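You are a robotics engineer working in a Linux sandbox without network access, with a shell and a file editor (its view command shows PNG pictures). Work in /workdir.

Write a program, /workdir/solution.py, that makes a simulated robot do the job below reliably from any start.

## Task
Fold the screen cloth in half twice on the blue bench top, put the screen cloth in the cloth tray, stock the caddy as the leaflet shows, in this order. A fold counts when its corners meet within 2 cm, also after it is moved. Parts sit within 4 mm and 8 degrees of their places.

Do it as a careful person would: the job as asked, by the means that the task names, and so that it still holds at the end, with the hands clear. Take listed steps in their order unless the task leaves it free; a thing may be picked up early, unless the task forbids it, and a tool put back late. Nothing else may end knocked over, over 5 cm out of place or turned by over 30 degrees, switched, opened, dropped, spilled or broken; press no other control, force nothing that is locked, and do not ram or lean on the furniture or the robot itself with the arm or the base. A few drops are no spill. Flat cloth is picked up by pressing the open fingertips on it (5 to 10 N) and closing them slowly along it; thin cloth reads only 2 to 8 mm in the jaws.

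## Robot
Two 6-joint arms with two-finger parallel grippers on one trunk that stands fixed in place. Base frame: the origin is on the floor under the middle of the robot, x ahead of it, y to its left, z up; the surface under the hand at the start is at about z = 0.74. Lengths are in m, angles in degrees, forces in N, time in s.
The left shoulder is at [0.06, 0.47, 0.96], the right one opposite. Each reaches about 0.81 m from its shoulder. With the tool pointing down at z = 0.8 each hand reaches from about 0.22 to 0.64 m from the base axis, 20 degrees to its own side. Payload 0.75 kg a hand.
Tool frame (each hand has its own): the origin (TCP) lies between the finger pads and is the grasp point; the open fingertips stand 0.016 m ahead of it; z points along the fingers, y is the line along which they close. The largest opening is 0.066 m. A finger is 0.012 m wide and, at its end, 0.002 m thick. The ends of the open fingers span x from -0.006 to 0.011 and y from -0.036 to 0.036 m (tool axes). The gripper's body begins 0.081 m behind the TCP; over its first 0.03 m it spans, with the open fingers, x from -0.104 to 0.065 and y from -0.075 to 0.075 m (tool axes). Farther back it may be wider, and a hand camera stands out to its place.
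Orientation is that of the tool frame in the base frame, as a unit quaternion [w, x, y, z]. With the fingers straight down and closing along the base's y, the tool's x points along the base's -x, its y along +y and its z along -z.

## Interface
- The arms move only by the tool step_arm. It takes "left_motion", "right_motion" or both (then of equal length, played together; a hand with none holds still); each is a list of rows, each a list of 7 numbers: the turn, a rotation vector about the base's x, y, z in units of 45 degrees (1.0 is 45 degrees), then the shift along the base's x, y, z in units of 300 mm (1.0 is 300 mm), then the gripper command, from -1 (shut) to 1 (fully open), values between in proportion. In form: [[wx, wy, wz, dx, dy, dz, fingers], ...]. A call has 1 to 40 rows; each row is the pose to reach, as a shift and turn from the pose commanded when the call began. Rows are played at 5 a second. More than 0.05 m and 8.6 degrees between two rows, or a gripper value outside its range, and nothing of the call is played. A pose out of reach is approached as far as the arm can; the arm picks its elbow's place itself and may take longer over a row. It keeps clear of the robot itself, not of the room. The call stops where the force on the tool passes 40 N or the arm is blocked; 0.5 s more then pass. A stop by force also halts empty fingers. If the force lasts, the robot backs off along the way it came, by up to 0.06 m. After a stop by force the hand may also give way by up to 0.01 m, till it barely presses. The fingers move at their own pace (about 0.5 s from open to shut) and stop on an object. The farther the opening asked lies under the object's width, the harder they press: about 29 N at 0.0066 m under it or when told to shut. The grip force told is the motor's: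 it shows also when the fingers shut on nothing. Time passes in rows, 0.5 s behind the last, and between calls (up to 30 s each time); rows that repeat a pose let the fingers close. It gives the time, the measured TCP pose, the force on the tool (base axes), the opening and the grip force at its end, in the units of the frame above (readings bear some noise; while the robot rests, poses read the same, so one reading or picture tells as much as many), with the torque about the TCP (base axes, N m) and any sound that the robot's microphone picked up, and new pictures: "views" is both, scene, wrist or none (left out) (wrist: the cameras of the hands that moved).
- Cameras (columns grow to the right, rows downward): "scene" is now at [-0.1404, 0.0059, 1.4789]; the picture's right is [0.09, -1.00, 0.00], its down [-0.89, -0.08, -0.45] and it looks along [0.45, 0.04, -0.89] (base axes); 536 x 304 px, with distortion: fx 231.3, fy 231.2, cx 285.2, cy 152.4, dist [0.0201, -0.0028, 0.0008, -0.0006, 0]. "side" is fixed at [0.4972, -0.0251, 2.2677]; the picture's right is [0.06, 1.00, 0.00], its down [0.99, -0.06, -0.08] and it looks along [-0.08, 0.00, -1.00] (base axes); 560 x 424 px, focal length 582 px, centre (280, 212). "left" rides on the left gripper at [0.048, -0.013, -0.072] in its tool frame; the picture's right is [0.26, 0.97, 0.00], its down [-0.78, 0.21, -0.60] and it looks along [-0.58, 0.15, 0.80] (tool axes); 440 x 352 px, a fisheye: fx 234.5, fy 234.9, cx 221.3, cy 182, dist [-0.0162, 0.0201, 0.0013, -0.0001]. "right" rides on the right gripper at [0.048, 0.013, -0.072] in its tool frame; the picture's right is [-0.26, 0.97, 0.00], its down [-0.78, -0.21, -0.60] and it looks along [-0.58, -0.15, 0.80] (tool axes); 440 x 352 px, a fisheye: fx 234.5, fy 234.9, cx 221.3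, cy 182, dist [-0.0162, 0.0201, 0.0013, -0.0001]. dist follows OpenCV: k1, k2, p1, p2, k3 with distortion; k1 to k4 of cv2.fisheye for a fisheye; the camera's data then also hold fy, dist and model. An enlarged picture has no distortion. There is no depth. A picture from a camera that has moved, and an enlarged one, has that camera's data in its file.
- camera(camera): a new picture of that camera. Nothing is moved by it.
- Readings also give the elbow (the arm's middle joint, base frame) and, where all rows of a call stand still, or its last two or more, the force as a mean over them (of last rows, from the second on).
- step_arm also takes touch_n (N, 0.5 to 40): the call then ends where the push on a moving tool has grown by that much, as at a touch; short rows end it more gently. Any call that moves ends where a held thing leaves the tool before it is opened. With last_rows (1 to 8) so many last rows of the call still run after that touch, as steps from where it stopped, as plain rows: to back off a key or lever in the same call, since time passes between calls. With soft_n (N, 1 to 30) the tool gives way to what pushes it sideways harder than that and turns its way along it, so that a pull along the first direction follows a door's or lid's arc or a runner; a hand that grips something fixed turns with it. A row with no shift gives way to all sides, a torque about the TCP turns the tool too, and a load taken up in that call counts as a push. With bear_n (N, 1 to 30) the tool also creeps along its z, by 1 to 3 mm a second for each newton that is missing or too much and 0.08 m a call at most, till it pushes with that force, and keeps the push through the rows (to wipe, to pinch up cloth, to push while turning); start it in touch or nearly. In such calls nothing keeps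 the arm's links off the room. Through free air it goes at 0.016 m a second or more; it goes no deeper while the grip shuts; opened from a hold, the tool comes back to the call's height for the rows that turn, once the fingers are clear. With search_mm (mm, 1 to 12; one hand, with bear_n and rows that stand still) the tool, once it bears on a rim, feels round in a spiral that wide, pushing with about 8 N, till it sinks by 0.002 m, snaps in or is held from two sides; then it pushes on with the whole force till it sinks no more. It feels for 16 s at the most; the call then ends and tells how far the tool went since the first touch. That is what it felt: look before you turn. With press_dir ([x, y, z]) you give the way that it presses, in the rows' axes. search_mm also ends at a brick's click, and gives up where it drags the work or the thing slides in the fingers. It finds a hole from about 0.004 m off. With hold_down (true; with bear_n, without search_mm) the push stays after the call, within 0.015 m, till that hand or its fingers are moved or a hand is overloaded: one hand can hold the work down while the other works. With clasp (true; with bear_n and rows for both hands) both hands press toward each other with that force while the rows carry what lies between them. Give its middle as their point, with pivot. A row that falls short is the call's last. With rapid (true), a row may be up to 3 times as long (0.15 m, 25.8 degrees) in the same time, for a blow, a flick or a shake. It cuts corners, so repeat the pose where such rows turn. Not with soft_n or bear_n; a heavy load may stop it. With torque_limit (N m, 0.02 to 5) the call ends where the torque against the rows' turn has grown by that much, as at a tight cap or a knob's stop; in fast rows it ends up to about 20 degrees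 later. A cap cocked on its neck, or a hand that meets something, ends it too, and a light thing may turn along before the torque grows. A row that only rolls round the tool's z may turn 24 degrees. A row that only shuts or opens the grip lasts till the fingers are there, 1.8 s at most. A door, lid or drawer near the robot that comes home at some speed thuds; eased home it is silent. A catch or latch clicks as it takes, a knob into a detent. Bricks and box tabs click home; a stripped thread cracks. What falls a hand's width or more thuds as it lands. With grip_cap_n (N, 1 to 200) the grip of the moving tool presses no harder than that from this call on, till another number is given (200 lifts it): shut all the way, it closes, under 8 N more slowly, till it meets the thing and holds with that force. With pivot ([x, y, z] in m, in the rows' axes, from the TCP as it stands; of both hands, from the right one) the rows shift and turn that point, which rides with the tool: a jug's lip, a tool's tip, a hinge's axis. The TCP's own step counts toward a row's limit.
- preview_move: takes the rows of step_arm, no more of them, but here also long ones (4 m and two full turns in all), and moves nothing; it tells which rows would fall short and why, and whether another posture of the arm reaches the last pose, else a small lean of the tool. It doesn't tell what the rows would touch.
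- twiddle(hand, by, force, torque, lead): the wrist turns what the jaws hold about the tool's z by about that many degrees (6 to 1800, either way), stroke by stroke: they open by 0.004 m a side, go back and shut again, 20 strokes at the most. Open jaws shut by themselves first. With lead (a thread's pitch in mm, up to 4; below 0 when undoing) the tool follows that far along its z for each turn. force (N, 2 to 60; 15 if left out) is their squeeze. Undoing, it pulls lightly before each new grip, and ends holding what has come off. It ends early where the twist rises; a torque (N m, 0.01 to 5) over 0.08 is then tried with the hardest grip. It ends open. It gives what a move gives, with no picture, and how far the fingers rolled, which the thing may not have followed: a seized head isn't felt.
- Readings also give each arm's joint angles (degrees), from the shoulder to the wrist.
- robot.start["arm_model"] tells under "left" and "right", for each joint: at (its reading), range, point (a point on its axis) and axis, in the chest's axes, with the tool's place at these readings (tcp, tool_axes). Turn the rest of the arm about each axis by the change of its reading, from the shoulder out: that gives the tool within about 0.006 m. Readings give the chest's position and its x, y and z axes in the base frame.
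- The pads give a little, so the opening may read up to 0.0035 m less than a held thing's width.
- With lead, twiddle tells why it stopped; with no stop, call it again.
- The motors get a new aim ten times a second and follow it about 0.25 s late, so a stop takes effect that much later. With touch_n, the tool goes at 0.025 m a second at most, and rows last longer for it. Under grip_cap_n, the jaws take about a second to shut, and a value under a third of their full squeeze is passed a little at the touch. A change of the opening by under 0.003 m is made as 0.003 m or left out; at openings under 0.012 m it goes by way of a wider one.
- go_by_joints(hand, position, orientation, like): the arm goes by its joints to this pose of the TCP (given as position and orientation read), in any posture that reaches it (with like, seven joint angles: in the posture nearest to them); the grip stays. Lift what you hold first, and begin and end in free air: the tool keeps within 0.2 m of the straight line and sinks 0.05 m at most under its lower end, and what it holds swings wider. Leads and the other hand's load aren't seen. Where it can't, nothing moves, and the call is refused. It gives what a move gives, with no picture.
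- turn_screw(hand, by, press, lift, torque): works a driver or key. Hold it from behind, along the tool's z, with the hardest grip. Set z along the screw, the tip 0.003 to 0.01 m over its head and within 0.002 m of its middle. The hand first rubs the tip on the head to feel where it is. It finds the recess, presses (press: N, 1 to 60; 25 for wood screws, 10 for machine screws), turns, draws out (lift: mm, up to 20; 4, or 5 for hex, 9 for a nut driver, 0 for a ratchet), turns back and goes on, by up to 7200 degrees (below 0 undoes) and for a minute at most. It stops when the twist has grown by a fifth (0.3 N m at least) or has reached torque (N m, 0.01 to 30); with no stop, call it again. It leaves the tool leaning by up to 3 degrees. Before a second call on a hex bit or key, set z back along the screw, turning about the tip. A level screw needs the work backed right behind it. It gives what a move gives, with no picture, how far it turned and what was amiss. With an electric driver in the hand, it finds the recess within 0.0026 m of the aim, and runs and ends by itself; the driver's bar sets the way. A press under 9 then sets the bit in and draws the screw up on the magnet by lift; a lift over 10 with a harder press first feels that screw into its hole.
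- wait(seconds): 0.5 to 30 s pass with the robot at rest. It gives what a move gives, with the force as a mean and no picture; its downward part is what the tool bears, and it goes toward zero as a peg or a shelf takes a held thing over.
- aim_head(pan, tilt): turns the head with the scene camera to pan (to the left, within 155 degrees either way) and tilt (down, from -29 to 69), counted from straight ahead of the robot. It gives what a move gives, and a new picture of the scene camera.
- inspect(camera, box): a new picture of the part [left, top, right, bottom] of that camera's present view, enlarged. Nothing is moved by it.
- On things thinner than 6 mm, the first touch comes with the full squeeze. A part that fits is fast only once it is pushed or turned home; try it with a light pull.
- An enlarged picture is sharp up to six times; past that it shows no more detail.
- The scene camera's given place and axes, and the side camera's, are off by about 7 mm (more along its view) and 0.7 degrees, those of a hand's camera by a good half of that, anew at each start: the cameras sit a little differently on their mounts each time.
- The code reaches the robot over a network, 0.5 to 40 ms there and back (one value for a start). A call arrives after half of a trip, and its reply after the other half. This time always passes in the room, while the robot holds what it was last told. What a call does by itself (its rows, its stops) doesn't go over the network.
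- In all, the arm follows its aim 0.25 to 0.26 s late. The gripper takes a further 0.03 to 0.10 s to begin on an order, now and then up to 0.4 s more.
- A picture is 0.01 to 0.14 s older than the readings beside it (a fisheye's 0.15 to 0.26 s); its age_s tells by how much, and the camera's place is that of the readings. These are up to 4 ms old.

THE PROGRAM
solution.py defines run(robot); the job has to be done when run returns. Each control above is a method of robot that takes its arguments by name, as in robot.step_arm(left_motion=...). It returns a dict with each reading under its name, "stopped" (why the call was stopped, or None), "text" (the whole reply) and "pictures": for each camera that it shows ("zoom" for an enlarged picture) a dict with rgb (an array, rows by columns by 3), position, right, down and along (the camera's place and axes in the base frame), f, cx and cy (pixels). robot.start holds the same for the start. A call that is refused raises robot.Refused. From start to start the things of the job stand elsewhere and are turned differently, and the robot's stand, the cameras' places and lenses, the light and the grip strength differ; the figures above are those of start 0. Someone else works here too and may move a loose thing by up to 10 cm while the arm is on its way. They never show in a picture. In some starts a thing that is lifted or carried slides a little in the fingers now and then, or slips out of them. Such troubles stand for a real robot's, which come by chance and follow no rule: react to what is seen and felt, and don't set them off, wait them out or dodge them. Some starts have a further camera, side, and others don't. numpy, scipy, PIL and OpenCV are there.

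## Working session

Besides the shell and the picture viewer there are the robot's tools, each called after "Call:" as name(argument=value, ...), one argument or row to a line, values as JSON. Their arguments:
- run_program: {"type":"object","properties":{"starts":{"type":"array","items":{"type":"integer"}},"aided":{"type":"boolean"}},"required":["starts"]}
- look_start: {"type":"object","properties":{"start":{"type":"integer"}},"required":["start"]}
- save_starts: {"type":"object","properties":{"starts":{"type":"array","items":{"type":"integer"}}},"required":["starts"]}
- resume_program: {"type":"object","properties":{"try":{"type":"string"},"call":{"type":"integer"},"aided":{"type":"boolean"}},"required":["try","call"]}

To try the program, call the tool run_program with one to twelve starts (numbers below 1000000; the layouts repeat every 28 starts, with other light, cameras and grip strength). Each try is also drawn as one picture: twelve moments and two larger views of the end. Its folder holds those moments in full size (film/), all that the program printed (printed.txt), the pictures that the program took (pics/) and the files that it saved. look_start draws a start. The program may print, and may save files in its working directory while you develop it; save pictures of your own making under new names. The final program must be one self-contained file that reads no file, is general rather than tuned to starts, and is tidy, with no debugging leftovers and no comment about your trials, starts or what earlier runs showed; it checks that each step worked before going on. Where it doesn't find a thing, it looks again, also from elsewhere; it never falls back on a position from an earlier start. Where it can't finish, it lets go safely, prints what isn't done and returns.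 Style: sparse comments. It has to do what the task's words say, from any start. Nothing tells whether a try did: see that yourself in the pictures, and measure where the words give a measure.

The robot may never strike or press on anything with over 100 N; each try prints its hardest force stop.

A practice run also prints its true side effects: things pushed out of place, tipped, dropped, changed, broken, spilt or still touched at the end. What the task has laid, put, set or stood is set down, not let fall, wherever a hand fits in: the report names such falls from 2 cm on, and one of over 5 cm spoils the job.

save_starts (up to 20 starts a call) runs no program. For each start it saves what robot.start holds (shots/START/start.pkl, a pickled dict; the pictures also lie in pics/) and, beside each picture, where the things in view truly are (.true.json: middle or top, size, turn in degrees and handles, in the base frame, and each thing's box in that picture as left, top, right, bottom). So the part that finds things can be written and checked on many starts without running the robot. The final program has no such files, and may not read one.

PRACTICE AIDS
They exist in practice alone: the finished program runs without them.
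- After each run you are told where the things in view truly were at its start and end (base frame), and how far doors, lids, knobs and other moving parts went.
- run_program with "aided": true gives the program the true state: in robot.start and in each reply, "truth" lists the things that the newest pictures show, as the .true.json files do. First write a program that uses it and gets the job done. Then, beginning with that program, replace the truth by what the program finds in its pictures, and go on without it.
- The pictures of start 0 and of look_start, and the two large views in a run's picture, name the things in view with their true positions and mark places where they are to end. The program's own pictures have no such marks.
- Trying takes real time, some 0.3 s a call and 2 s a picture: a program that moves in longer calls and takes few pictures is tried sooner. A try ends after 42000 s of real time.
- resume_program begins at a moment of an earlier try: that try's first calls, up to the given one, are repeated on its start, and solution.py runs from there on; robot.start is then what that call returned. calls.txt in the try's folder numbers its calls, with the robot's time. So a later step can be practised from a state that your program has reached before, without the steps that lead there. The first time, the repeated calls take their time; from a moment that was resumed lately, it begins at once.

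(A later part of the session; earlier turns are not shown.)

```bash
cd /workdir && cat exp/e73.py && cat tools/mk.sh tools/arg2.sh tools/ed.py && cat exp/e51.py
```

```text
RUN=int(os.getcwd().split('/')[-1].split('_')[0])
FROM=A.get('FROM',{}).get(RUN,'226')
def run(robot):
    rig,bench,frame,corner=restore(robot,'strip'); gap=A.get('gap',0.04); inset=A.get('inset',0.014); loose=A.get('loose',0.013); light=A.get('light',0.005)
    def tell(tag):
        rig.zoom(around(frame.xy(0.0),0.2)); Q=tc(rig)[[3,0,1,2]]; L=np.c_[frame.local(world(rig)(Q)),Q[:,2]-0.741]; g=rig.gap('left')
        log(START,tag,rig.robot.n,mm([L[1]-L[0],L[2]-L[3],L[0,:2],L[3]]),'gap %.1f F %.0f'%(g*1000,rig.reading['left_grip_force']))
        cv2.imwrite('t_%02d%s.png'%(rig.robot.n,tag),rig.wrist('left',[150,90,310,218]).rgb[...,::-1].astype(np.uint8))
    held = frame.local(tip_of(rig.pose("right")))
    straddle(rig, frame, open_corner, corner[0], corner[1] - inset, -1, gap, 2.7, 8)
    close_by(rig, frame.u, gap, (gap - loose) / 2, lead=0.004, till=loose); tell('loose')
    pose = raised(rig.pose("left"), 0.003)
    rig.move({"left": pose}, pace=0.002)
    rig.move({"left": pose + [*A.get('shift',-0.002) * frame.u, 0, 0, 0, 0]}, {"left": light}, pace=0.002, rest=3, grip_cap_n=200); tell('closed')
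    for k in range(2):
      if rig.gap("left") > 0.0085:
        rig.grip({"left": rig.gap("left") + 0.006}, rest=1)
        rig.grip({"left": light-0.001}, rest=2); tell('again')
    s,t=frame.local(tip_of(rig.pose('left'))); ahead=s-held[0]
    rig.move({'left':open_corner(rig,frame,s+0.012,t,0.028)},pace=0.01,rest=2); tell('lifted')
    def both(s, z, ahead, aside=0.0):
        return {"left": open_corner(rig, frame, s + ahead, t + aside, z), "right": closed_corner(rig, frame, s, held[1] + 0.004 + aside, z)}
    together(rig, [both(held[0] + 0.014, 0.03, ahead), both(held[0] + 0.05, 0.06, ahead)], pace=0.01)
    rig.grip({'left':0.0},rest=3,grip_cap_n=20); tell('arc')
#!/bin/sh
cd /workdir; cat src/[a-g]_*.py exp/dbg.py exp/h1.py "$@" > solution.py; python3 tools/lint.py
#!/bin/sh
cd /workdir; echo "A=dict($2)" > exp/arg.py; tools/mk.sh exp/arg.py exp/$1.py
def sub(path,*pairs):
    s=open(path).read()
    for a,b in zip(pairs[::2],pairs[1::2]):
        assert s.count(a)==1,(s.count(a),a)
        s=s.replace(a,b)
    open(path,'w').write(s)
_dc=do_cloth
def do_cloth(rig,bench,undone):
    try: _dc(rig,bench,undone)
    except Failed as e: note("FAILED",e)
    undone[:]=['x']; raise Failed('end')
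```

```bash
cd /workdir && cat src/b_rig.py && cat src/g_run.py
```

```text
class Arm:
    JOINTS = [0, 1, 3, 4, 5, 6]
    REACH = 0.592
    SAG = np.radians([0, -3.0, -1.27, -2.0, -0.95, 0])
    STICK = np.radians([[0.18, 0.33, 0.21, 0.16, 0.23, 0.21], [0, 1.82, 0.84, 0, 0, 0]])

    def __init__(self, start, hand):
        model, chest = start["arm_model"][hand], np.array(start["chest position"])
        self.home = np.radians(model["at"])[self.JOINTS]
        self.range = np.radians(model["range"])[self.JOINTS] + [0.025, -0.025]
        self.points = np.array(model["point"])[self.JOINTS] + chest
        self.dirs = unit(np.array(model["axis"])[self.JOINTS])
        self.tcp = np.array(model["tcp"]) + chest
        self.tool = Rotation.from_matrix(np.array(model["tool_axes"]).T).as_matrix()
        self.shoulder = self.points[1].copy()
        self.hand_length = norm(self.tcp - self.points[4])
        self.aim, self.doubt = None, 0.0
        self.order = float(np.clip(start[hand + "_finger_gap"], 0, FULL_GAP))

    def chain(self, q):
        R, t, points, dirs = np.eye(3), np.zeros(3), [], []
        for point, axis, angle in zip(self.points, self.dirs, q - self.home):
            points.append(R @ point + t)
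            dirs.append(R @ axis)
            Q = turn(dirs[-1] * angle)
            R, t = Q @ R, Q @ (t - points[-1]) + points[-1]
        return R @ self.tcp + t, R @ self.tool, np.array(points), np.array(dirs)

    def forward(self, q):
        return self.chain(q)[:2]

    def inverse(self, p, R, q, reach=REACH + 0.012):
        wrist = p - R[:, 2] * self.hand_length - self.points[1]
        p = p - unit(wrist) * max(0.0, norm(wrist) - reach)
        for _ in range(40):
            here, now, points, dirs = self.chain(q)
            miss = np.r_[p - here, turn_of(R @ now.T)]
            if np.abs(miss).max() < 2e-5:
                break
            J = np.c_[np.cross(dirs, here - points), dirs].T
            step = np.linalg.solve(J.T @ J + 1e-6 * np.eye(6), J.T @ miss)
            q = q + step / max(1.0, np.abs(step).max() / 0.3)
        return q

    def band(self, q):
        """A joint rests while its aim leads it by its sag, give or take its friction; both grow with the lever."""
        tcp, _, points, dirs = self.chain(q)
        lever = (np.cross(UP, np.array([tcp, points[4], points[4], tcp, tcp, tcp]) - points) * dirs).sum(1)
        return self.SAG * lever, self.STICK[0] + self.STICK[1] * np.abs(lever)

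    def aimed(self, q):
        return self.inverse(*self.aim, q)

    def guess_aim(self, q, sagged):
        self.aim, self.doubt = self.forward(q + sagged * self.band(q)[0]), 4.0

    def learn_aim(self, q, expected):
        """Corrects the reckoned aim by how far the joints are from where they should have come to rest."""
        limit = np.radians(0.4 + self.doubt)
        gain = self.doubt / (self.doubt + 1)
        self.aim = self.forward(self.aimed(q) + gain * np.clip(q - expected, -limit, limit))
        self.doubt = gain + 0.03

    def stretch(self, pose):
        return norm(pose[:3] - axes(pose)[:, 2] * self.hand_length - self.shoulder)

    def outward(self, xy):
        return bearing(np.asarray(xy)[..., :2] - self.shoulder[:2])

    def unwound(self, pose):
        """The same pose, its heading counted the way that the wrist can roll to it."""
        pose = np.array(pose, float)
        out = self.outward(pose)
        pose[3] = out + wrap(pose[3] - out)
        return pose


class Calibration:
    """Errors of the scene camera, the joints and the hand cameras, fitted to all that was seen."""
    SPAN = {"scene": slice(0, 6), "left": slice(6, 21), "right": slice(21, 36)}
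    HAND_SPREAD = np.r_[[0.005] * 3, np.radians([0.4] * 3 + [1.5, 1, 1, 3, 3, 2]), [0.008] * 3]
    SPREAD = np.r_[[0.009] * 3, np.radians([0.7] * 3), HAND_SPREAD, HAND_SPREAD]

    def __init__(self, arms):
        self.arms, self.x, self.terms = arms, np.zeros(36), []

    def joint_error(self, hand, x=None):
        x = (self.x if x is None else x)[self.SPAN[hand]]
        arm = self.arms[hand]
        return x[6:12], x[12:] + arm.tcp - arm.forward(arm.home + x[6:12])[0]

    def carried(self, hand, q, p, R, x=None):
        """Where something truly is that the readings at joints q put at p, R."""
        offset, shift = self.joint_error(hand, x)
        (a, A), (b, B) = self.arms[hand].forward(q), self.arms[hand].forward(q + offset)
        return B @ A.T @ (p - a) + b + shift, B @ A.T @ R

    def mounted(self, view, x):
        (p, R), error = view.given, x[self.SPAN[view.owner]]
        return p + R @ error[:3], R @ turn(error[3:6])

    def camera(self, view, x):
        p, R = self.mounted(view, x)
        return (p, R) if view.owner == "scene" else self.carried(view.owner, view.q, p, R, x)

    def place(self, view):
        view.p, view.R = self.camera(view, self.x)
        if view.owner != "scene":
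            view.tool = self.carried(view.owner, view.q, *view.read_tool)
        return view

    def add_tips(self, view, tips, pixels):
        p, R = view.read_tool
        points, rays = p + tips @ R.T, view.rays(pixels)

        def miss(x):
            c, C = self.mounted(view, x)
            return np.cross(unit((points - c) @ C), rays)[:, :2].ravel() / 0.004
        self.terms.append(((view.owner,), miss))

    def add_shared(self, view, pixels, scene, scene_pixels, z, spread, across=None):
        """Points on a level that both views show; with across, only that direction is known."""
        rays, scene_rays = view.rays(pixels), scene.rays(scene_pixels)

        def miss(x):
            d = meet_level(*self.camera(view, x), rays, z) - meet_level(*self.camera(scene, x), scene_rays, z)
            return (d.ravel() if across is None else (d * across).sum(1)) / spread
        self.terms.append(((view.owner, "scene"), miss))

    def solve(self, rounds=4):
        for _ in range(rounds):
            H, g = np.eye(36), self.x / self.SPREAD
            for owners, miss in self.terms:
                r = miss(self.x)
                J = np.zeros((len(r), 36))
                for i in np.concatenate([np.arange(36)[self.SPAN[o]] for o in owners]):
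                    x = self.x.copy()
                    x[i] += 1e-3 * self.SPREAD[i]
                    J[:, i] = (miss(x) - r) / 1e-3
                w = 1 / (1 + (r / 1.5) ** 2)
                H, g = H + J.T @ (J * w[:, None]), g + J.T @ (r * w)
            self.x = self.x - np.linalg.solve(H, g) * self.SPREAD
        for hand, arm in self.arms.items():
            arm.shoulder = arm.points[1] + self.joint_error(hand)[1]


class Rig:
    """The robot in calibrated poses, with the sag and friction of its joints made up for."""

    def __init__(self, robot):
        self.robot, self.reading = robot, dict(robot.start)
        self.arms = {hand: Arm(robot.start, hand) for hand in HANDS}
        self.calibration = Calibration(self.arms)
        self.whole, self.head = View(robot.start["pictures"]["scene"], "scene"), None
        for hand, arm in self.arms.items():
            arm.guess_aim(self.joints(hand), 0.8)

    def take(self, reply):
        self.reading.update(reply)
        return reply

    def read_tool(self, hand):
        w, x, y, z = self.reading[hand + "_orientation"]
        return np.array(self.reading[hand + "_position"]), Rotation.from_quat([x, y, z, w]).as_matrix()

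    def joints(self, hand):
        rough = np.radians(self.reading[hand + "_joint angles"])[Arm.JOINTS]
        return self.arms[hand].inverse(*self.read_tool(hand), rough)

    def pose(self, hand):
        true = self.calibration.carried(hand, self.joints(hand), *self.read_tool(hand))
        return self.arms[hand].unwound(pose_of(*true))

    def gap(self, hand):
        return self.reading[hand + "_finger_gap"]

    def aim_head(self, pan, tilt):
        if self.head != (pan, tilt):
            self.head = pan, tilt
            self.whole = View(self.take(self.robot.aim_head(pan=pan, tilt=tilt))["pictures"]["scene"], "scene")

    def scene(self):
        self.whole = View(self.robot.camera(camera="scene")["pictures"]["scene"], "scene")
        return self.calibration.place(self.whole)

    def zoom(self, points):
        """An enlarged scene picture that holds these points."""
        pixels = self.calibration.place(self.whole).pixel(np.reshape(points, (-1, 3)))
        size = self.whole.size
        half = size / 2 * np.clip(((np.ptp(pixels, axis=0) + 6) / size).max(), 1 / 6, 1)
        middle = np.clip((pixels.min(0) + pixels.max(0)) / 2, half, size - half)
        box = [int(v) for v in np.r_[middle - half, middle + half]]
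        return self.calibration.place(View(self.robot.inspect(camera="scene", box=box)["pictures"]["zoom"], "scene"))

    def wrist(self, hand, box=None):
        if box is None:
            view = View(self.robot.camera(camera=hand)["pictures"][hand], hand)
        else:
            view = View(self.robot.inspect(camera=hand, box=[int(v) for v in box])["pictures"]["zoom"], hand)
        view.q, view.read_tool, view.gap = self.joints(hand), self.read_tool(hand), self.gap(hand)
        return self.calibration.place(view)

    def send(self, steps, **options):
        """Plays rows of turn (radians), shift and opening, keeping track of the aims; False if they were cut short."""
        motions = {hand + "_motion": np.c_[rows[:, :3] / (np.pi / 4), rows[:, 3:6] / 0.3,
                                           np.clip(2 * rows[:, 6] / FULL_GAP - 1, -1, 1)].tolist() for hand, rows in steps.items()}
        reply = self.take(self.robot.step_arm(**motions, **options))
        short = "approached as far as" in reply["text"]
        for hand, arm in self.arms.items():
            if hand in steps:
                last = steps[hand][-1]
                arm.aim, arm.order = (arm.aim[0] + last[3:6], turn(last[:3]) @ arm.aim[1]), last[6]
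            if reply["stopped"] or short and hand in steps:
                arm.guess_aim(self.joints(hand), 0 if reply["stopped"] else 1)
        return not (reply["stopped"] or short)

    def move(self, paths, gaps=None, pace=0.03, rest=1, **options):
        """Leads each hand through its poses, all in step; False if the way was cut short."""
        paths = {h: np.array([self.pose(h)] + [self.arms[h].unwound(p) for p in np.reshape(path, (-1, 6))])
                 for h, path in paths.items()}
        spans = np.max([[norm(np.diff(p[:, :3], axis=0)), norm(np.diff(p[:, 3:], axis=0)) * 0.005] for p in paths.values()], axis=0)
        counts = (np.maximum(spans[0] / pace, spans[1] / 0.0275)).astype(int) + 1
        marks = np.concatenate([k + np.linspace(0, 1, n + 1)[1:] for k, n in enumerate(counts)])
        ease = [0.45, 0.13] if spans[:, -1].max() / counts[-1] > 0.009 else []
        marks = np.r_[marks[:-1], marks[-1] - np.array(ease + [0] * (rest + 1)) / counts[-1]]
        for hand, gap in (gaps or {}).items():
            self.arms[hand].order = gap
        for part in np.array_split(marks, (len(marks) + 39) // 40):
            steps, expected = {}, {}
            for hand, path in paths.items():
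                poses = np.array([np.interp(part, np.arange(len(path)), column) for column in path.T]).T
                steps[hand], expected[hand] = self.rows(hand, poses)
            if not self.send(steps, **options):
                return False
        for hand, q in expected.items():
            self.arms[hand].learn_aim(self.joints(hand), q)
        return True

    def rows(self, hand, poses):
        """Rows that bring the hand to these poses, and the joint angles that they should end in."""
        arm, q, rows = self.arms[hand], self.joints(hand), []
        offset, shift = self.calibration.joint_error(hand)
        sag, friction = arm.band(q)
        lead, expected, step = arm.aimed(q) - q - sag, q, np.zeros(6)
        for pose in poses:
            q_next = np.clip(arm.inverse(pose[:3] - shift, axes(pose), q + offset, Arm.REACH + 0.003) - offset, *arm.range.T)
            sag, friction = arm.band(q_next)
            lead, q = np.clip(lead + 30 * (q_next - q), -friction, friction), q_next
            expected = np.clip(expected, q + lead - friction, q + lead + friction)
            p, R = arm.forward(q + sag + lead)
            change = np.r_[turn_of(R @ arm.aim[1].T @ turn(step[:3]).T), p - arm.aim[0] - step[3:]]
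            change /= max(1.0, norm(change[:3]) / np.radians(8.4), norm(change[3:]) / 0.049)
            step = np.r_[turn_of(turn(change[:3]) @ turn(step[:3])), step[3:] + change[3:]]
            rows.append([*step, arm.order])
        return np.array(rows), expected

    def push(self, steps, **options):
        """Plain rows of turn (degrees), shift and opening, which keep whatever the hand bears on."""
        return self.send({hand: np.reshape(rows, (-1, 7)) * np.r_[[np.pi / 180] * 3, [1] * 4] for hand, rows in steps.items()}, **options)

    def press(self, goals, force):
        """Lowers hands that are on their way down till they bear on what lies under them; True if all do.

        The push comes from the shoulder alone, so that the fingers do not creep.
        """
        free = {hand: np.clip(self.reading[hand + "_force"][2], 2, 7) for hand in goals}
        for _ in range(12):
            steps = {}
            for hand, goal in goals.items():
                pose, load = self.pose(hand), self.reading[hand + "_force"][2] - free[hand]
                if load < force - 1.5:
                    fall, lever = np.clip(pose[2] - goal[2], 0, 0.006) * (load < 2), pose[:3] - self.arms[hand].shoulder
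                    swing = np.cross(UP, lever) / (lever[:2] @ lever[:2]) * min((force - load) / STIFFNESS * 0.8, 0.006 - fall)
                    level = np.clip(np.degrees(turn_of(axes(goal) @ axes(pose).T)) * [0.5, 0.5, 0], -0.5, 0.5)
                    steps[hand] = [*level + np.degrees(swing), *np.cross(swing, lever) - fall * UP, self.arms[hand].order]
            if not steps or not self.push(steps):
                return not steps
        return False

    def grip(self, gaps, rows=1, rest=0, **options):
        steps = {hand: np.r_[np.linspace(self.arms[hand].order, gap, rows + 1)[1:], [gap] * rest] for hand, gap in gaps.items()}
        return self.send({hand: np.c_[np.zeros((len(step), 6)), step] for hand, step in steps.items()}, **options)




def let_go(rig):
    """Lowers what the hands still hold till it rests, opens them and takes them away."""
    for hand in HANDS:
        if rig.arms[hand].order < 0.005 < 5 * rig.gap(hand):
            pose = rig.pose(hand)
            rig.move({hand: raised(pose, min(0, BENCH + 0.03 - pose[2]))}, pace=0.005, touch_n=8)
    rig.grip({hand: max(0.03, min(FULL_GAP, rig.gap(hand) + 0.01)) for hand in HANDS}, rows=3, rest=1, grip_cap_n=200)
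    for hand in HANDS:
        pose = rig.pose(hand)
        rig.move({hand: [raised(pose, max(0, BENCH + 0.21 - pose[2])), PARK[hand]]})


def do_cloth(rig, bench, undone):
    line, span, frame = take_cloth(rig, bench)
    lay_strip(rig, line, span, frame)
    corner = fold_strip(rig, frame)
    note("cloth", frame, "f2")
    flatten(rig, frame, 0.0, corner - [0.007, 0.004], 0.018)
    corner, overhang = even_up(rig, frame, 0.0, corner)
    note("save", "packet", bench, frame, corner, overhang)
    undone.pop(0)
    frame = put_in_tray(rig, bench, Frame(frame.xy(*corner - 0.074), frame.angle))
    note("save", "tray", bench, frame)
    even_up(rig, frame, TRAY_FLOOR, np.array([0.074, 0.068]), 0.6 * overhang)
    park(rig, "left")
    undone.pop(0)


def run(robot):
    rig = Rig(robot)
    bench = Bench(rig)
    undone = ["folding the cloth", "putting it in the tray"] + ["stocking the " + part.name for part in PARTS]
    try:
        park(rig, *HANDS)
        for hand, side in (("right", -1), ("left", 1)):
            calibrate(rig, hand, side)
        bench.see_tray()
        bench.survey()
        park(rig, "right")
        do_cloth(rig, bench, undone)
        bench.survey()
        for part in PARTS:
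            Errand(bench, part).persist(Errand.insert)
            undone.pop(0)
        park(rig, "right")
    except (Failed, robot.Refused) as trouble:
        note("FAILED", trouble)
        print(f"Stopped: {trouble}. Not done: {', '.join(undone)}.")
        let_go(rig)
```

```bash
cd /workdir && cat exp/dbg.py exp/h1.py
```

```text
import os,time,pickle
np.set_printoptions(precision=4,suppress=True,linewidth=200)
_LOG=open('log.txt','w',buffering=1)
def log(*a): print(*a,file=_LOG)
START=int(os.getcwd().split('start')[-1].split('_')[0]); K=START//28
class Spy:
    def __init__(s,rb): s.rb=rb; s.start=rb.start; s.Refused=rb.Refused; s.T={t['name']:t for t in rb.start.get('truth',[])}; s.T0=dict(s.T); s.n=0
    def __getattr__(s,n):
        def f(**k):
            r=getattr(s.rb,n)(**k); s.n+=1
            for t in r.get('truth',[]) or []:
                o=s.T.get(t['name']); key='centre' if 'centre' in t else 'top'
                if o and key in t and t['name']!='screen cloth' and abs(o[key][2]-t[key][2])<0.002 and abs(t[key][2]-s.T0.get(t['name'],o)[key][2])<0.002 and np.hypot(*(np.array(o[key])-t[key])[:2])>0.008: log('MOVED call',s.n,t['name'],o[key],t[key])
                if o and t['name']=='screen cloth' and min(o['lies_open'],t['lies_open'])>0.95 and np.hypot(*(np.array(o[key])-t[key])[:2])>0.008: log('MOVED call',s.n,t['name'],o[key],t[key])
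                s.T[t['name']]=t
            if r.get('stopped'): log('STOP call',s.n,r['stopped'])
            elif n=='step_arm' and any(w in r['text'] for w in('short','reach','could not','limit')): log('SHORT call',s.n,[l[max(0,max(l.find(w) for w in('short','reach','limit'))-100):][:200] for l in r['text'].split('\n') if any(w in l for w in('short','reach','could not','limit'))][0][-200:])
            return r
        return f
def st(rig,tag,*hs):
    for h in hs or HANDS: log(tag,'#',rig.robot.n,h,rig.pose(h).round(3),'gap',rig.gap(h),'F',rig.reading[h+'_force'],rig.reading[h+'_grip_force'])
def tc(rig): return np.array(rig.robot.T['screen cloth']['own_corners'])

RIG=[None]; KEEP={}; NK=[0]
def keep(tag,v,**k):
    cv2.imwrite('s_%s.png'%tag,v.rgb[...,::-1].astype(np.uint8)); d=dict(v.__dict__); d['rgb']=v.rgb.astype(np.uint8); d['likeness']={}
    pickle.dump(dict(view=d,truth=dict(RIG[0].robot.T),**k),open('k_%s.pkl'%tag,'wb'))
_w=Rig.wrist; _z=Rig.zoom
def _wr(self,h,box=None):
    v=_w(self,h,box); keep('%03d%s'%(self.robot.n,h[0]),v); return v
def _zo(self,p):
    v=_z(self,p); keep('%03dz'%self.robot.n,v); return v
Rig.wrist=_wr; Rig.zoom=_zo
mm=lambda a:' '.join('(%s)'%' '.join('%.0f'%(1000*v) for v in r) for r in a)
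SC=[None]
def world(rig):
    """truth -> calibrated frame, by the spread cloth"""
    v,T=SC[0]; C=corners_in(rig,v); C=np.array([C[norm(C-t).argmin()] for t in T]); ang,sh=rigid_fit(T,C)
    return lambda xy: spun(np.array(xy)[...,:2],ang)+sh
_sc=see_cloth
def see_cloth(rig):
    v=_sc(rig)
    if rig.robot.T['screen cloth']['lies_open']>0.95 or SC[0] is None: SC[0]=v,tc(rig)[:,:2]
    return v
def fmt(a): return ' '.join('%.1f'%x if isinstance(x,float) else str(np.round(x,1)) if isinstance(x,np.ndarray) else str(x) for x in a)
def true_off(rig,p):
    t=rig.robot.T[p.name]; C=rig.robot.T['cleaning caddy']; return 'true %s z%.0f t%d'%(((t['centre'][:2]-spun(p.hole,C['yaw'])-C['centre'][:2])*1000).round(1),(t['foot_top_z'][0]-CADDY_TOP)*1000,t['tilt'])
def note(tag,*a):
    rig=RIG[0]; T=rig.robot.T; n='#%d'%rig.robot.n
    if tag=='tray': t=a[0].tray; log('N tray',n,t and ((t.origin-world(rig)(T['cloth tray inside']['top']))*1000).round(),a[0].edge)
    elif tag=='parts':
        to=world(rig); log('N parts',n,'caddy %.2f'%a[1],((a[0].caddy[:2]-to(T['cleaning caddy']['centre']))*1000).round(),' '.join('%.2f/%.0f'%(e,1000*norm(xy[:2]-to(T[p.name]['centre']))) for p,(xy,e) in a[2].items()))
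    elif tag=='cloth':
        f=a[0]; rig.zoom(around(f.xy(0.0),0.2)); t=T['screen cloth']; Q=tc(rig)[[3,0,1,2]]; L=np.c_[f.local(world(rig)(Q)),Q[:,2]-0.741]
        ex=[(np.array([np.nan if y is None else y for y in x])*1000) if isinstance(x,(list,np.ndarray)) else x for x in a[2:]]
        if a[1] in('f1','take','far'): txt=mm([L[1]-L[0],L[2]-L[3]])+' c3,c2 '+mm(L[[0,3],:2])
        else: txt=mm(L[1:]-L[0])+' max %.0f top %.0f c3 '%(1000*norm(Q[:,None]-Q).max(),t['top_z']*1000-740)+mm(L[:1])
        log('C',a[1],n,txt,fmt(ex))
    elif tag=='hang':
        f=a[0]; rig.zoom(around(f.xy(0.0),0.2)); Q=tc(rig)[[3,0,1,2]]; log('N hang',n,mm(np.c_[f.local(world(rig)(Q)),Q[:,2]-0.741]))
    elif tag=='save': save(*a)
    elif tag=='look': rig.wrist(a[0])
    elif tag=='FAILED': log('FAILED',n,*a)
    elif a and isinstance(a[0],Part): log('P',tag,n,fmt([('%.2f'%x if isinstance(x,float) else x) for x in a[1:]]),true_off(rig,a[0]) if tag in('over','left','trouble','slid','held') else '')
    else: log('N',tag,n,fmt(a))
_run=run
BN=[None]; _bi=Bench.__init__
def _binit(self,rig): _bi(self,rig); BN[0]=self
Bench.__init__=_binit
_ri=Rig.__init__
def _init(self,robot): _ri(self,robot); RIG[0]=self
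Rig.__init__=_init
def run(robot):
    _run(Spy(robot)); rig=RIG[0]; rig.aim_head(0,50); rig.zoom(area((0.2,-0.6),(0.7,0.6))); T=rig.robot.T; Q=tc(rig); tr=T['cloth tray inside']['top']
    log('R cloth max %.0f xy %.0f off %s'%(1000*norm(Q[:,None]-Q).max(),1000*norm((Q[:,None]-Q)[...,:2]).max(),mm([np.array(T['screen cloth']['centre'])-tr])),'| parts',*['ok' if norm(T[p.name]['centre'][:2]-spun(p.hole,T['cleaning caddy']['yaw'])-T['cleaning caddy']['centre'][:2])<0.004 and T[p.name]['tilt']<8 and abs(T[p.name]['foot_top_z'][0]-0.745)<0.003 else true_off(rig,p) for p in PARTS])
def plain(o):
    if isinstance(o,Part): return ('Part',o.name)
    if isinstance(o,(View,Frame,Arm)): return (type(o).__name__,{k:({} if k=='likeness' else v) for k,v in o.__dict__.items()})
    return ('raw',o)
def unplain(o):
    if o[0]=='Part': return [p for p in PARTS if p.name==o[1]][0]
    if o[0]=='raw': return o[1]
    x=globals()[o[0]].__new__(globals()[o[0]]); x.__dict__.update(o[1]); return x
def save(tag,b,*more):
    rig=RIG[0]; b=b or BN[0]; rig.grip({'left':rig.arms['left'].order}); log('SAVE',tag,rig.robot.n)
    pickle.dump(dict(x=rig.calibration.x,arms={h:plain(a) for h,a in rig.arms.items()},whole=plain(rig.whole),head=rig.head,reading={k:v for k,v in rig.reading.items() if k!='pictures'},T=rig.robot.T,sc=(plain(SC[0][0]),SC[0][1]),
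      parts={p.name:f for p,f in b.parts.items()},seated=[p.name for p in b.seated],caddy=b.caddy,tray=plain(b.tray),edge=b.edge,more=[plain(m) for m in more]),open('state_%s.pkl'%tag,'wb'))
def restore(robot,tag):
    import glob
    d=pickle.load(open(sorted(glob.glob('/workdir/runs/%s_start%d/state_%s.pkl'%(globals().get('FROM','*'),START,tag)))[0],'rb')); rig=RIG[0]=Rig.__new__(Rig); rig.robot=Spy(robot); rig.robot.T=d['T']
    rig.arms={h:unplain(a) for h,a in d['arms'].items()}; rig.calibration=Calibration(rig.arms); rig.calibration.x=d['x']; rig.calibration.solve(0); rig.whole=unplain(d['whole']); rig.head=d['head']; rig.reading=d['reading']; SC[0]=unplain(d['sc'][0]),d['sc'][1]
    b=Bench(rig); P={p.name:p for p in PARTS}; b.parts={P[n]:f for n,f in d['parts'].items()}; b.seated=[P[n] for n in d['seated']]; b.caddy=d['caddy']; b.tray=unplain(d['tray']); b.edge=d['edge']
    return rig,b,*[unplain(m) for m in d['more']]
```

```bash
cd /workdir && cat exp/p3.py exp/arg.py; for r in 234 235 236 237; do echo == $r; cat runs/${r}_*/log.txt 2>/dev/null | cut -c1-200; cat runs/${r}_*/printed.txt | cut -c1-200; done; cat tools/tab2.py tools/seq.py
```

```text
import cv2, numpy as np
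def row(dx=0,dy=0,dz=0,g=50,w=(0,0,0)): return [*(np.array(w)/45),dx/300,dy/300,dz/300,float(np.clip(2*g/66-1,-1,1))]
def run(robot):
    ims=[]; f=open('log.txt','w')
    def look(tag):
        r=robot.inspect(camera='left',box=[150,90,310,218]); im=cv2.resize(r['pictures']['zoom']['rgb'][...,::-1],(380,304)); cv2.putText(im,tag,(5,20),0,0.7,(0,0,255),2); ims.append(im)
        Q=np.array([t for t in r['truth'] if t['name']=='screen cloth'][0]['own_corners'])*1000
        print('   c0-c3',(Q[0]-Q[3]).round(),'c1-c2',(Q[1]-Q[2]).round(),'c2',Q[2].round(),'c3',Q[3].round(),file=f)
    def do(tag,rows,**k):
        r=robot.step_arm(left_motion=[[float(v) for v in x] for x in rows],**k); print(tag,r['left_position'],r['left_finger_gap'],r['left_grip_force'],r['stopped'],end='',file=f); look(tag)
    look('0')
    PLAN(do,robot,look)
    while len(ims)%3: ims.append(ims[0]*0)
    cv2.imwrite('q.png',np.vstack([np.hstack(ims[i:i+3]) for i in range(0,len(ims),3)]))
A=dict(FROM={229:'220',230:'220'})
== 234
   c0-c3 [2. 8. 1.] c1-c2 [-1.  6.  8.] c2 [285. 157. 744.] c3 [552. 151. 741.]
fw [0.286, 0.1544, 0.762] 0.0063 3.5 None   c0-c3 [-6. 16. -1.] c1-c2 [0. 6. 7.] c2 [289. 159. 744.] c3 [552. 151. 742.]
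lift [0.2996, 0.1553, 0.7799] 0.0066 4.2 None   c0-c3 [-6. 16. -1.] c1-c2 [0. 6. 8.] c2 [302. 160. 762.] c3 [552. 151. 742.]
sq [0.3, 0.1542, 0.7807] 0.0039 23.0 None   c0-c3 [-6. 16. -1.] c1-c2 [0. 6. 8.] c2 [303. 159. 763.] c3 [552. 151. 742.]
== 235
   c0-c3 [3. 5. 1.] c1-c2 [ 0.  4. 13.] c2 [283. 163. 741.] c3 [553. 149. 741.]
fw [0.2837, 0.1561, 0.7616] 0.0069 3.1 None   c0-c3 [0. 7. 1.] c1-c2 [ 1.  3. 10.] c2 [285. 165. 742.] c3 [553. 149. 741.]
lift [0.2992, 0.1548, 0.7803] 0.0072 0.0 stopped in row 5 (left hand): the held thing left the tool; the commanded pose is now the measured one   c0-c3 [0. 7. 1.] c1-c2 [ 1.  3. 10.] c2 [301. 160. 761
sq [0.2992, 0.1547, 0.7802] 0.0033 23.0 None   c0-c3 [0. 7. 1.] c1-c2 [ 0.  3. 11.] c2 [303. 160. 760.] c3 [553. 149. 741.]
== 236
   c0-c3 [2. 8. 1.] c1-c2 [-1.  6.  8.] c2 [285. 157. 744.] c3 [552. 151. 741.]
fw [0.2904, 0.1533, 0.7635] 0.0063 1.7 stopped in row 5 (left hand): the held thing left the tool; the commanded pose is now the measured one   c0-c3 [-5. 17. -1.] c1-c2 [0. 6. 7.] c2 [293. 157. 746.]
lift [0.2994, 0.1576, 0.7755] 0.0066 2.7 None   c0-c3 [-5. 17. -1.] c1-c2 [1. 6. 7.] c2 [301. 162. 758.] c3 [552. 151. 742.]
sq [0.3012, 0.1569, 0.7767] 0.0039 23.2 None   c0-c3 [-5. 17. -1.] c1-c2 [0. 6. 8.] c2 [305. 162. 759.] c3 [552. 151. 742.]
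== 237
   c0-c3 [3. 5. 1.] c1-c2 [ 0.  4. 13.] c2 [283. 163. 741.] c3 [553. 149. 741.]
fw [0.2887, 0.1554, 0.7635] 0.0069 2.9 None   c0-c3 [0. 7. 1.] c1-c2 [ 0.  3. 11.] c2 [291. 164. 743.] c3 [553. 149. 741.]
lift [0.3012, 0.1558, 0.7781] 0.0069 0.1 stopped in row 5 (left hand): the held thing left the tool; the commanded pose is now the measured one   c0-c3 [0. 7. 1.] c1-c2 [ 2.  2. 10.] c2 [303. 161. 759
sq [0.3012, 0.1554, 0.7782] 0.003 23.0 None   c0-c3 [0. 7. 1.] c1-c2 [ 0.  3. 11.] c2 [305. 160. 759.] c3 [553. 149. 741.]
"""per start: take gaps, held c2u, then every 'seen' state (B=bench, T=tray)"""
import sys,glob,re
for r in sys.argv[1:]:
  for d in sorted(glob.glob(f'/workdir/runs/{r}_*')):
    out=d[-3:]; w='B'
    for l in open(d+'/log.txt'):
        P=re.findall(r'\(([^)]*)\)',l)
        if l.startswith('N lifted'): out+=' g'+l.split()[3]
        if l.startswith('C held'): out+=' h'+P[2].split()[0]
        if l.startswith('C down'): w='T'; out+=' | d'+l.split()[-1]
        if l.startswith('C seen'): out+=' %s[%s] %s'%(w,', '.join([' '.join(P[0].split()[:2])]+P[1:3]),re.search(r'max (\d+)',l)[1])
        if l.startswith(('FAIL','MOVED')) and 'end' not in l: out+=' '+l.strip()
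    print(out)
"""c0-c3 and c3 through fold 2"""
import sys,glob,re
for r in sys.argv[1:]:
  for d in sorted(glob.glob(f'/workdir/runs/{r}_*')):
    out=d[-3:]; o2=''
    for l in open(d+'/log.txt'):
        P=re.findall(r'\(([^)]*)\)',l); w=l.split()
        if w[0]=='C' and w[1] in('f1','take','far','held','f2'):
            out+=' %s(%s)'%(w[1][:2],' '.join(P[0].split()[:2])); o2+=' (%s)'%' '.join((P[2] if w[1] in('f1','take','far') else P[3]).split()[:2])
    print(out,'| c3',o2)
```

```bash
cd /workdir && cat src/d_bench.py
```

```text
PARK = {"left": np.array([0.35, 0.52, 1.04, 0, 0, 0]), "right": np.array([0.32, -0.6, 1.04, 0, 0, 0])}
LOOKOUTS = np.array([[0.27, -0.3, 1.0, 0, -5, 0], [0.33, -0.52, 1.0, 60, 0, 0], [0.36, -0.1, 1.0, -70, 0, 0]])
RIGHT_SIDE = np.array([[0.17, -0.66], [0.74, 0.14]])
LEFT_SIDE = np.array([[0.17, 0.05], [0.72, 0.74]])
TRAY_SIDE, TRAY_TOP = 0.22, BENCH + 0.025


class Frame:
    """Plane axes: u at an angle from the base's x, v to its left."""

    def __init__(self, origin, angle):
        self.origin, self.angle = np.array(origin[:2], float), angle
        self.u = toward(angle)
        self.v = left_of(self.u)

    def xy(self, s, t=0.0):
        return self.origin + np.multiply.outer(s, self.u) + np.multiply.outer(t, self.v)

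    def local(self, xy):
        return spun(np.asarray(xy)[..., :2] - self.origin, -self.angle)


def between(a, b, share):
    return Frame(a.origin + (b.origin - a.origin) * share, a.angle + (b.angle - a.angle) * share)


def area(low, high, z=BENCH):
    return block([*low, z], [*high, z], 9)


def around(xy, half):
    return area(xy - half, xy + half)


def go(rig, paths, gaps=None, **options):
    if not rig.move(paths, gaps, **options):
        raise Failed("an arm was held up on its way")


def park(rig, *hands):
    paths = {}
    for hand in hands:
        pose = rig.pose(hand)
        paths[hand] = [raised(pose, max(0, BENCH + 0.21 - pose[2])), PARK[hand]]
    go(rig, paths, pace=0.04)


def find_tray(view, step=0.002):
    pale = sum(likeness(view, shade) for shade in ("white", "grey")) + yellow(view.rgb)
    plan, _ = plan_view(pale.astype(np.float32), view, *LEFT_SIDE, TRAY_TOP - 0.008, step)
    for outline in cv2.findContours(grown(grown(plan > 0.3, 2), -2).astype(np.uint8), cv2.RETR_EXTERNAL, cv2.CHAIN_APPROX_SIMPLE)[0]:
        middle, sides, angle = cv2.minAreaRect(outline)
        if (np.abs(np.array(sides) * step - TRAY_SIDE - 0.012) < 0.022).all() and cv2.contourArea(outline) > 0.88 * np.prod(sides):
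            return Frame(LEFT_SIDE[0] + np.array(middle[::-1]) * step, (45 - angle) % 90 - 45)
    return None


def find_edge(view):
    """From which x on the bench top is seen."""
    plan, xy = plan_view(likeness(view, "bench"), view, (0.17, LEFT_SIDE[0, 1]), (0.4, 0.55), BENCH, 0.002)
    return xy[((plan > 0.2).mean(1) > 0.3).argmax(), 0, 0]


def caddy_at(place):
    return Solid(place[:2], CADDY_TOP, (0.24, 0.125), angle=place[2])


class Backdrop:
    """The large things at the back of the bench, which lean away from their outline in a scene picture."""

    def __init__(self, view):
        free = likeness(view, "bench") + yellow(view.rgb)
        plan, xy = plan_view(free.astype(np.float32), view, (0.56, -0.2), (0.8, 0.2), BENCH, 0.004)
        self.outline = cKDTree(np.vstack([xy[grown(grown(plan < 0.1, -8), 8)], [9, 9]]))

    def distance(self, points):
        return self.outline.query(points[..., :2], distance_upper_bound=0.1)[0] + 0.5 * (points[..., 2] - BENCH) - 0.006


class Bench:
    """Where the things were last seen; parts holds the feet of those that stand on the bench."""

    def __init__(self, rig):
        self.rig, self.parts, self.seated, self.caddy, self.tray, self.edge = rig, {}, [], None, None, None
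        self.caddy_drawn = False

    def hole(self, part):
        return at(self.caddy[:2] + spun(part.hole, self.caddy[2]), HOLE_FLOOR)

    def solids(self, but=()):
        tray = Solid(self.tray.origin, TRAY_TOP, (TRAY_SIDE, TRAY_SIDE), angle=self.tray.angle)
        feet = [(part, foot) for part, foot in self.parts.items() if part not in but] + [(part, self.hole(part)) for part in self.seated]
        return [TRUNK, caddy_at(self.caddy), tray] + [solid for part, foot in feet for solid in part.solids(foot)]

    def see_tray(self):
        for pan in (0, 25):
            self.rig.aim_head(pan, 50)
            view = self.rig.zoom(area(*LEFT_SIDE))
            self.tray, self.edge = find_tray(view), find_edge(view)
            note("tray", self, view)
            if self.tray is not None:
                return self.rig.aim_head(0, 50)
        raise Failed("the cloth tray is not to be seen")

    def survey(self, held=None):
        """Finds the caddy and the standing parts, from more sides as long as one is missing."""
        park(self.rig, "right")
        self.rig.aim_head(0, 50)
        views, wanted = [self.rig.zoom(area(*RIGHT_SIDE, BENCH + 0.04))], [part for part in PARTS if part not in self.seated + [held]]
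        for pose in LOOKOUTS:
            go(self.rig, {"right": pose}, rest=2, pace=0.04)
            views.append(self.rig.wrist("right"))
            self.caddy, sure = find_caddy(views, *RIGHT_SIDE)
            found = {part: find_standing(part, views, *RIGHT_SIDE, self.solids(PARTS)) for part in wanted}
            self.parts = {part: foot for part, (foot, evidence) in found.items() if evidence > 0.4}
            note("parts", self, sure, found, views)
            if sure > 0.1 - 0.008 * len(self.seated) and len(self.parts) == len(wanted):
                return

    def is_disturbed(self, view):
        """Whether a hand camera sees a standing part away from its place."""
        found = [(find_standing(part, [view], foot[:2] - 0.11, foot[:2] + 0.11, self.solids([part])), foot) for part, foot in self.parts.items()]
        note("others", " ".join("%.2f/%.0f" % (sure, 1000 * norm(now - foot)) for (now, sure), foot in found))
        return any(sure > 0.6 and norm(now - foot) > 0.03 for (now, sure), foot in found)


def see_cloth(rig):
    """An enlarged picture of the cloth."""
    for pan in (0, 20, -20):
        rig.aim_head(pan, 50)
        whole = rig.scene()
        plan, xy = plan_view(yellow(whole.rgb).astype(np.float32), whole, (0.17, -0.4), (0.8, 0.75), BENCH, 0.005)
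        points = xy[largest(plan > 0.5)]
        if len(points) > 400:
            return rig.zoom(area(points.min(0) - 0.04, points.max(0) + 0.04))
    raise Failed("the screen cloth is not to be seen")


def corners_in(rig, view):
    """The spread cloth's corners: far left, near left, near right, far right."""
    corners = quad_corners(*rim_on_bench(rig.calibration.place(view), *cloth_rim(view)))
    if corners is None:
        raise Failed("the screen cloth does not lie spread out")
    return corners


def see_packet(rig, expected):
    """The frame at the folded cloth's middle: the expected one, unless the cloth is seen to lie elsewhere."""
    view = see_cloth(rig)
    pixels = np.argwhere(largest(yellow(blur(view.rgb, 1))))[::3, ::-1]
    middle, sides, angle = cv2.minAreaRect(np.float32(view.ground(pixels, BENCH + 0.008)))
    note("packet", expected.local(middle) * 1000, np.array(sides) * 1000, float((angle - expected.angle + 45) % 90 - 45))
    if max(sides) > CLOTH_SIDE / 2 + 0.055:
        raise Failed("the cloth does not lie folded in four")
    if norm(expected.local(middle)) < 0.022:
        return expected
    return Frame(middle, expected.angle + (angle - expected.angle + 45) % 90 - 45)


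def has_moved(rig, before, now):
    """Whether the cloth's rim, as far as it is seen now, has left its place."""
    (known, known_normals), (points, normals) = (rim_on_bench(rig.calibration.place(view), *cloth_rim(view)) for view in (before, now))
    return len(points) > 40 and np.mean(cKDTree(np.c_[known, 0.02 * known_normals]).query(np.c_[points, 0.02 * normals])[0] > 0.008) > 0.3


def calibrate(rig, hand, side):
    """Ties a hand to the scene camera by looking at the cloth from four sides."""
    arm = rig.arms[hand]
    for _ in range(3):
        scene, views = see_cloth(rig), []
        middle = corners_in(rig, scene).mean(0)
        for back, aside, z, twist, tilt, roll in ((0.01, 0.19, 0.92, -10, 0, 0), (0.12, 0.16, 0.99, -25, 10, 8),
                                                  (0.13, 0.1, 0.91, 30, 0, -8), (0.19, -0.04, 0.96, -15, 12, 0)):
            out = np.array([max(0.27, middle[0] - back), middle[1] + side * aside]) - arm.shoulder[:2]
            xy = arm.shoulder[:2] + unit(out) * min(norm(out), 0.55)
            go(rig, {hand: np.r_[xy, z, bearing(middle - xy) + side * twist, tilt, side * roll]}, rest=2, pace=0.04)
            views.append(rig.wrist(hand))
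        park(rig, hand)
        tips = find_tips(views)
        if tips is not None and not has_moved(rig, scene, rig.zoom(around(middle, 0.25))):
            rig.calibration.add_tips(views[-1], *tips)
            if sum(match_rim(rig, view, scene) for view in views) >= 3:
                return
    raise Failed(f"the {hand} hand's camera does not agree with the head's")
```

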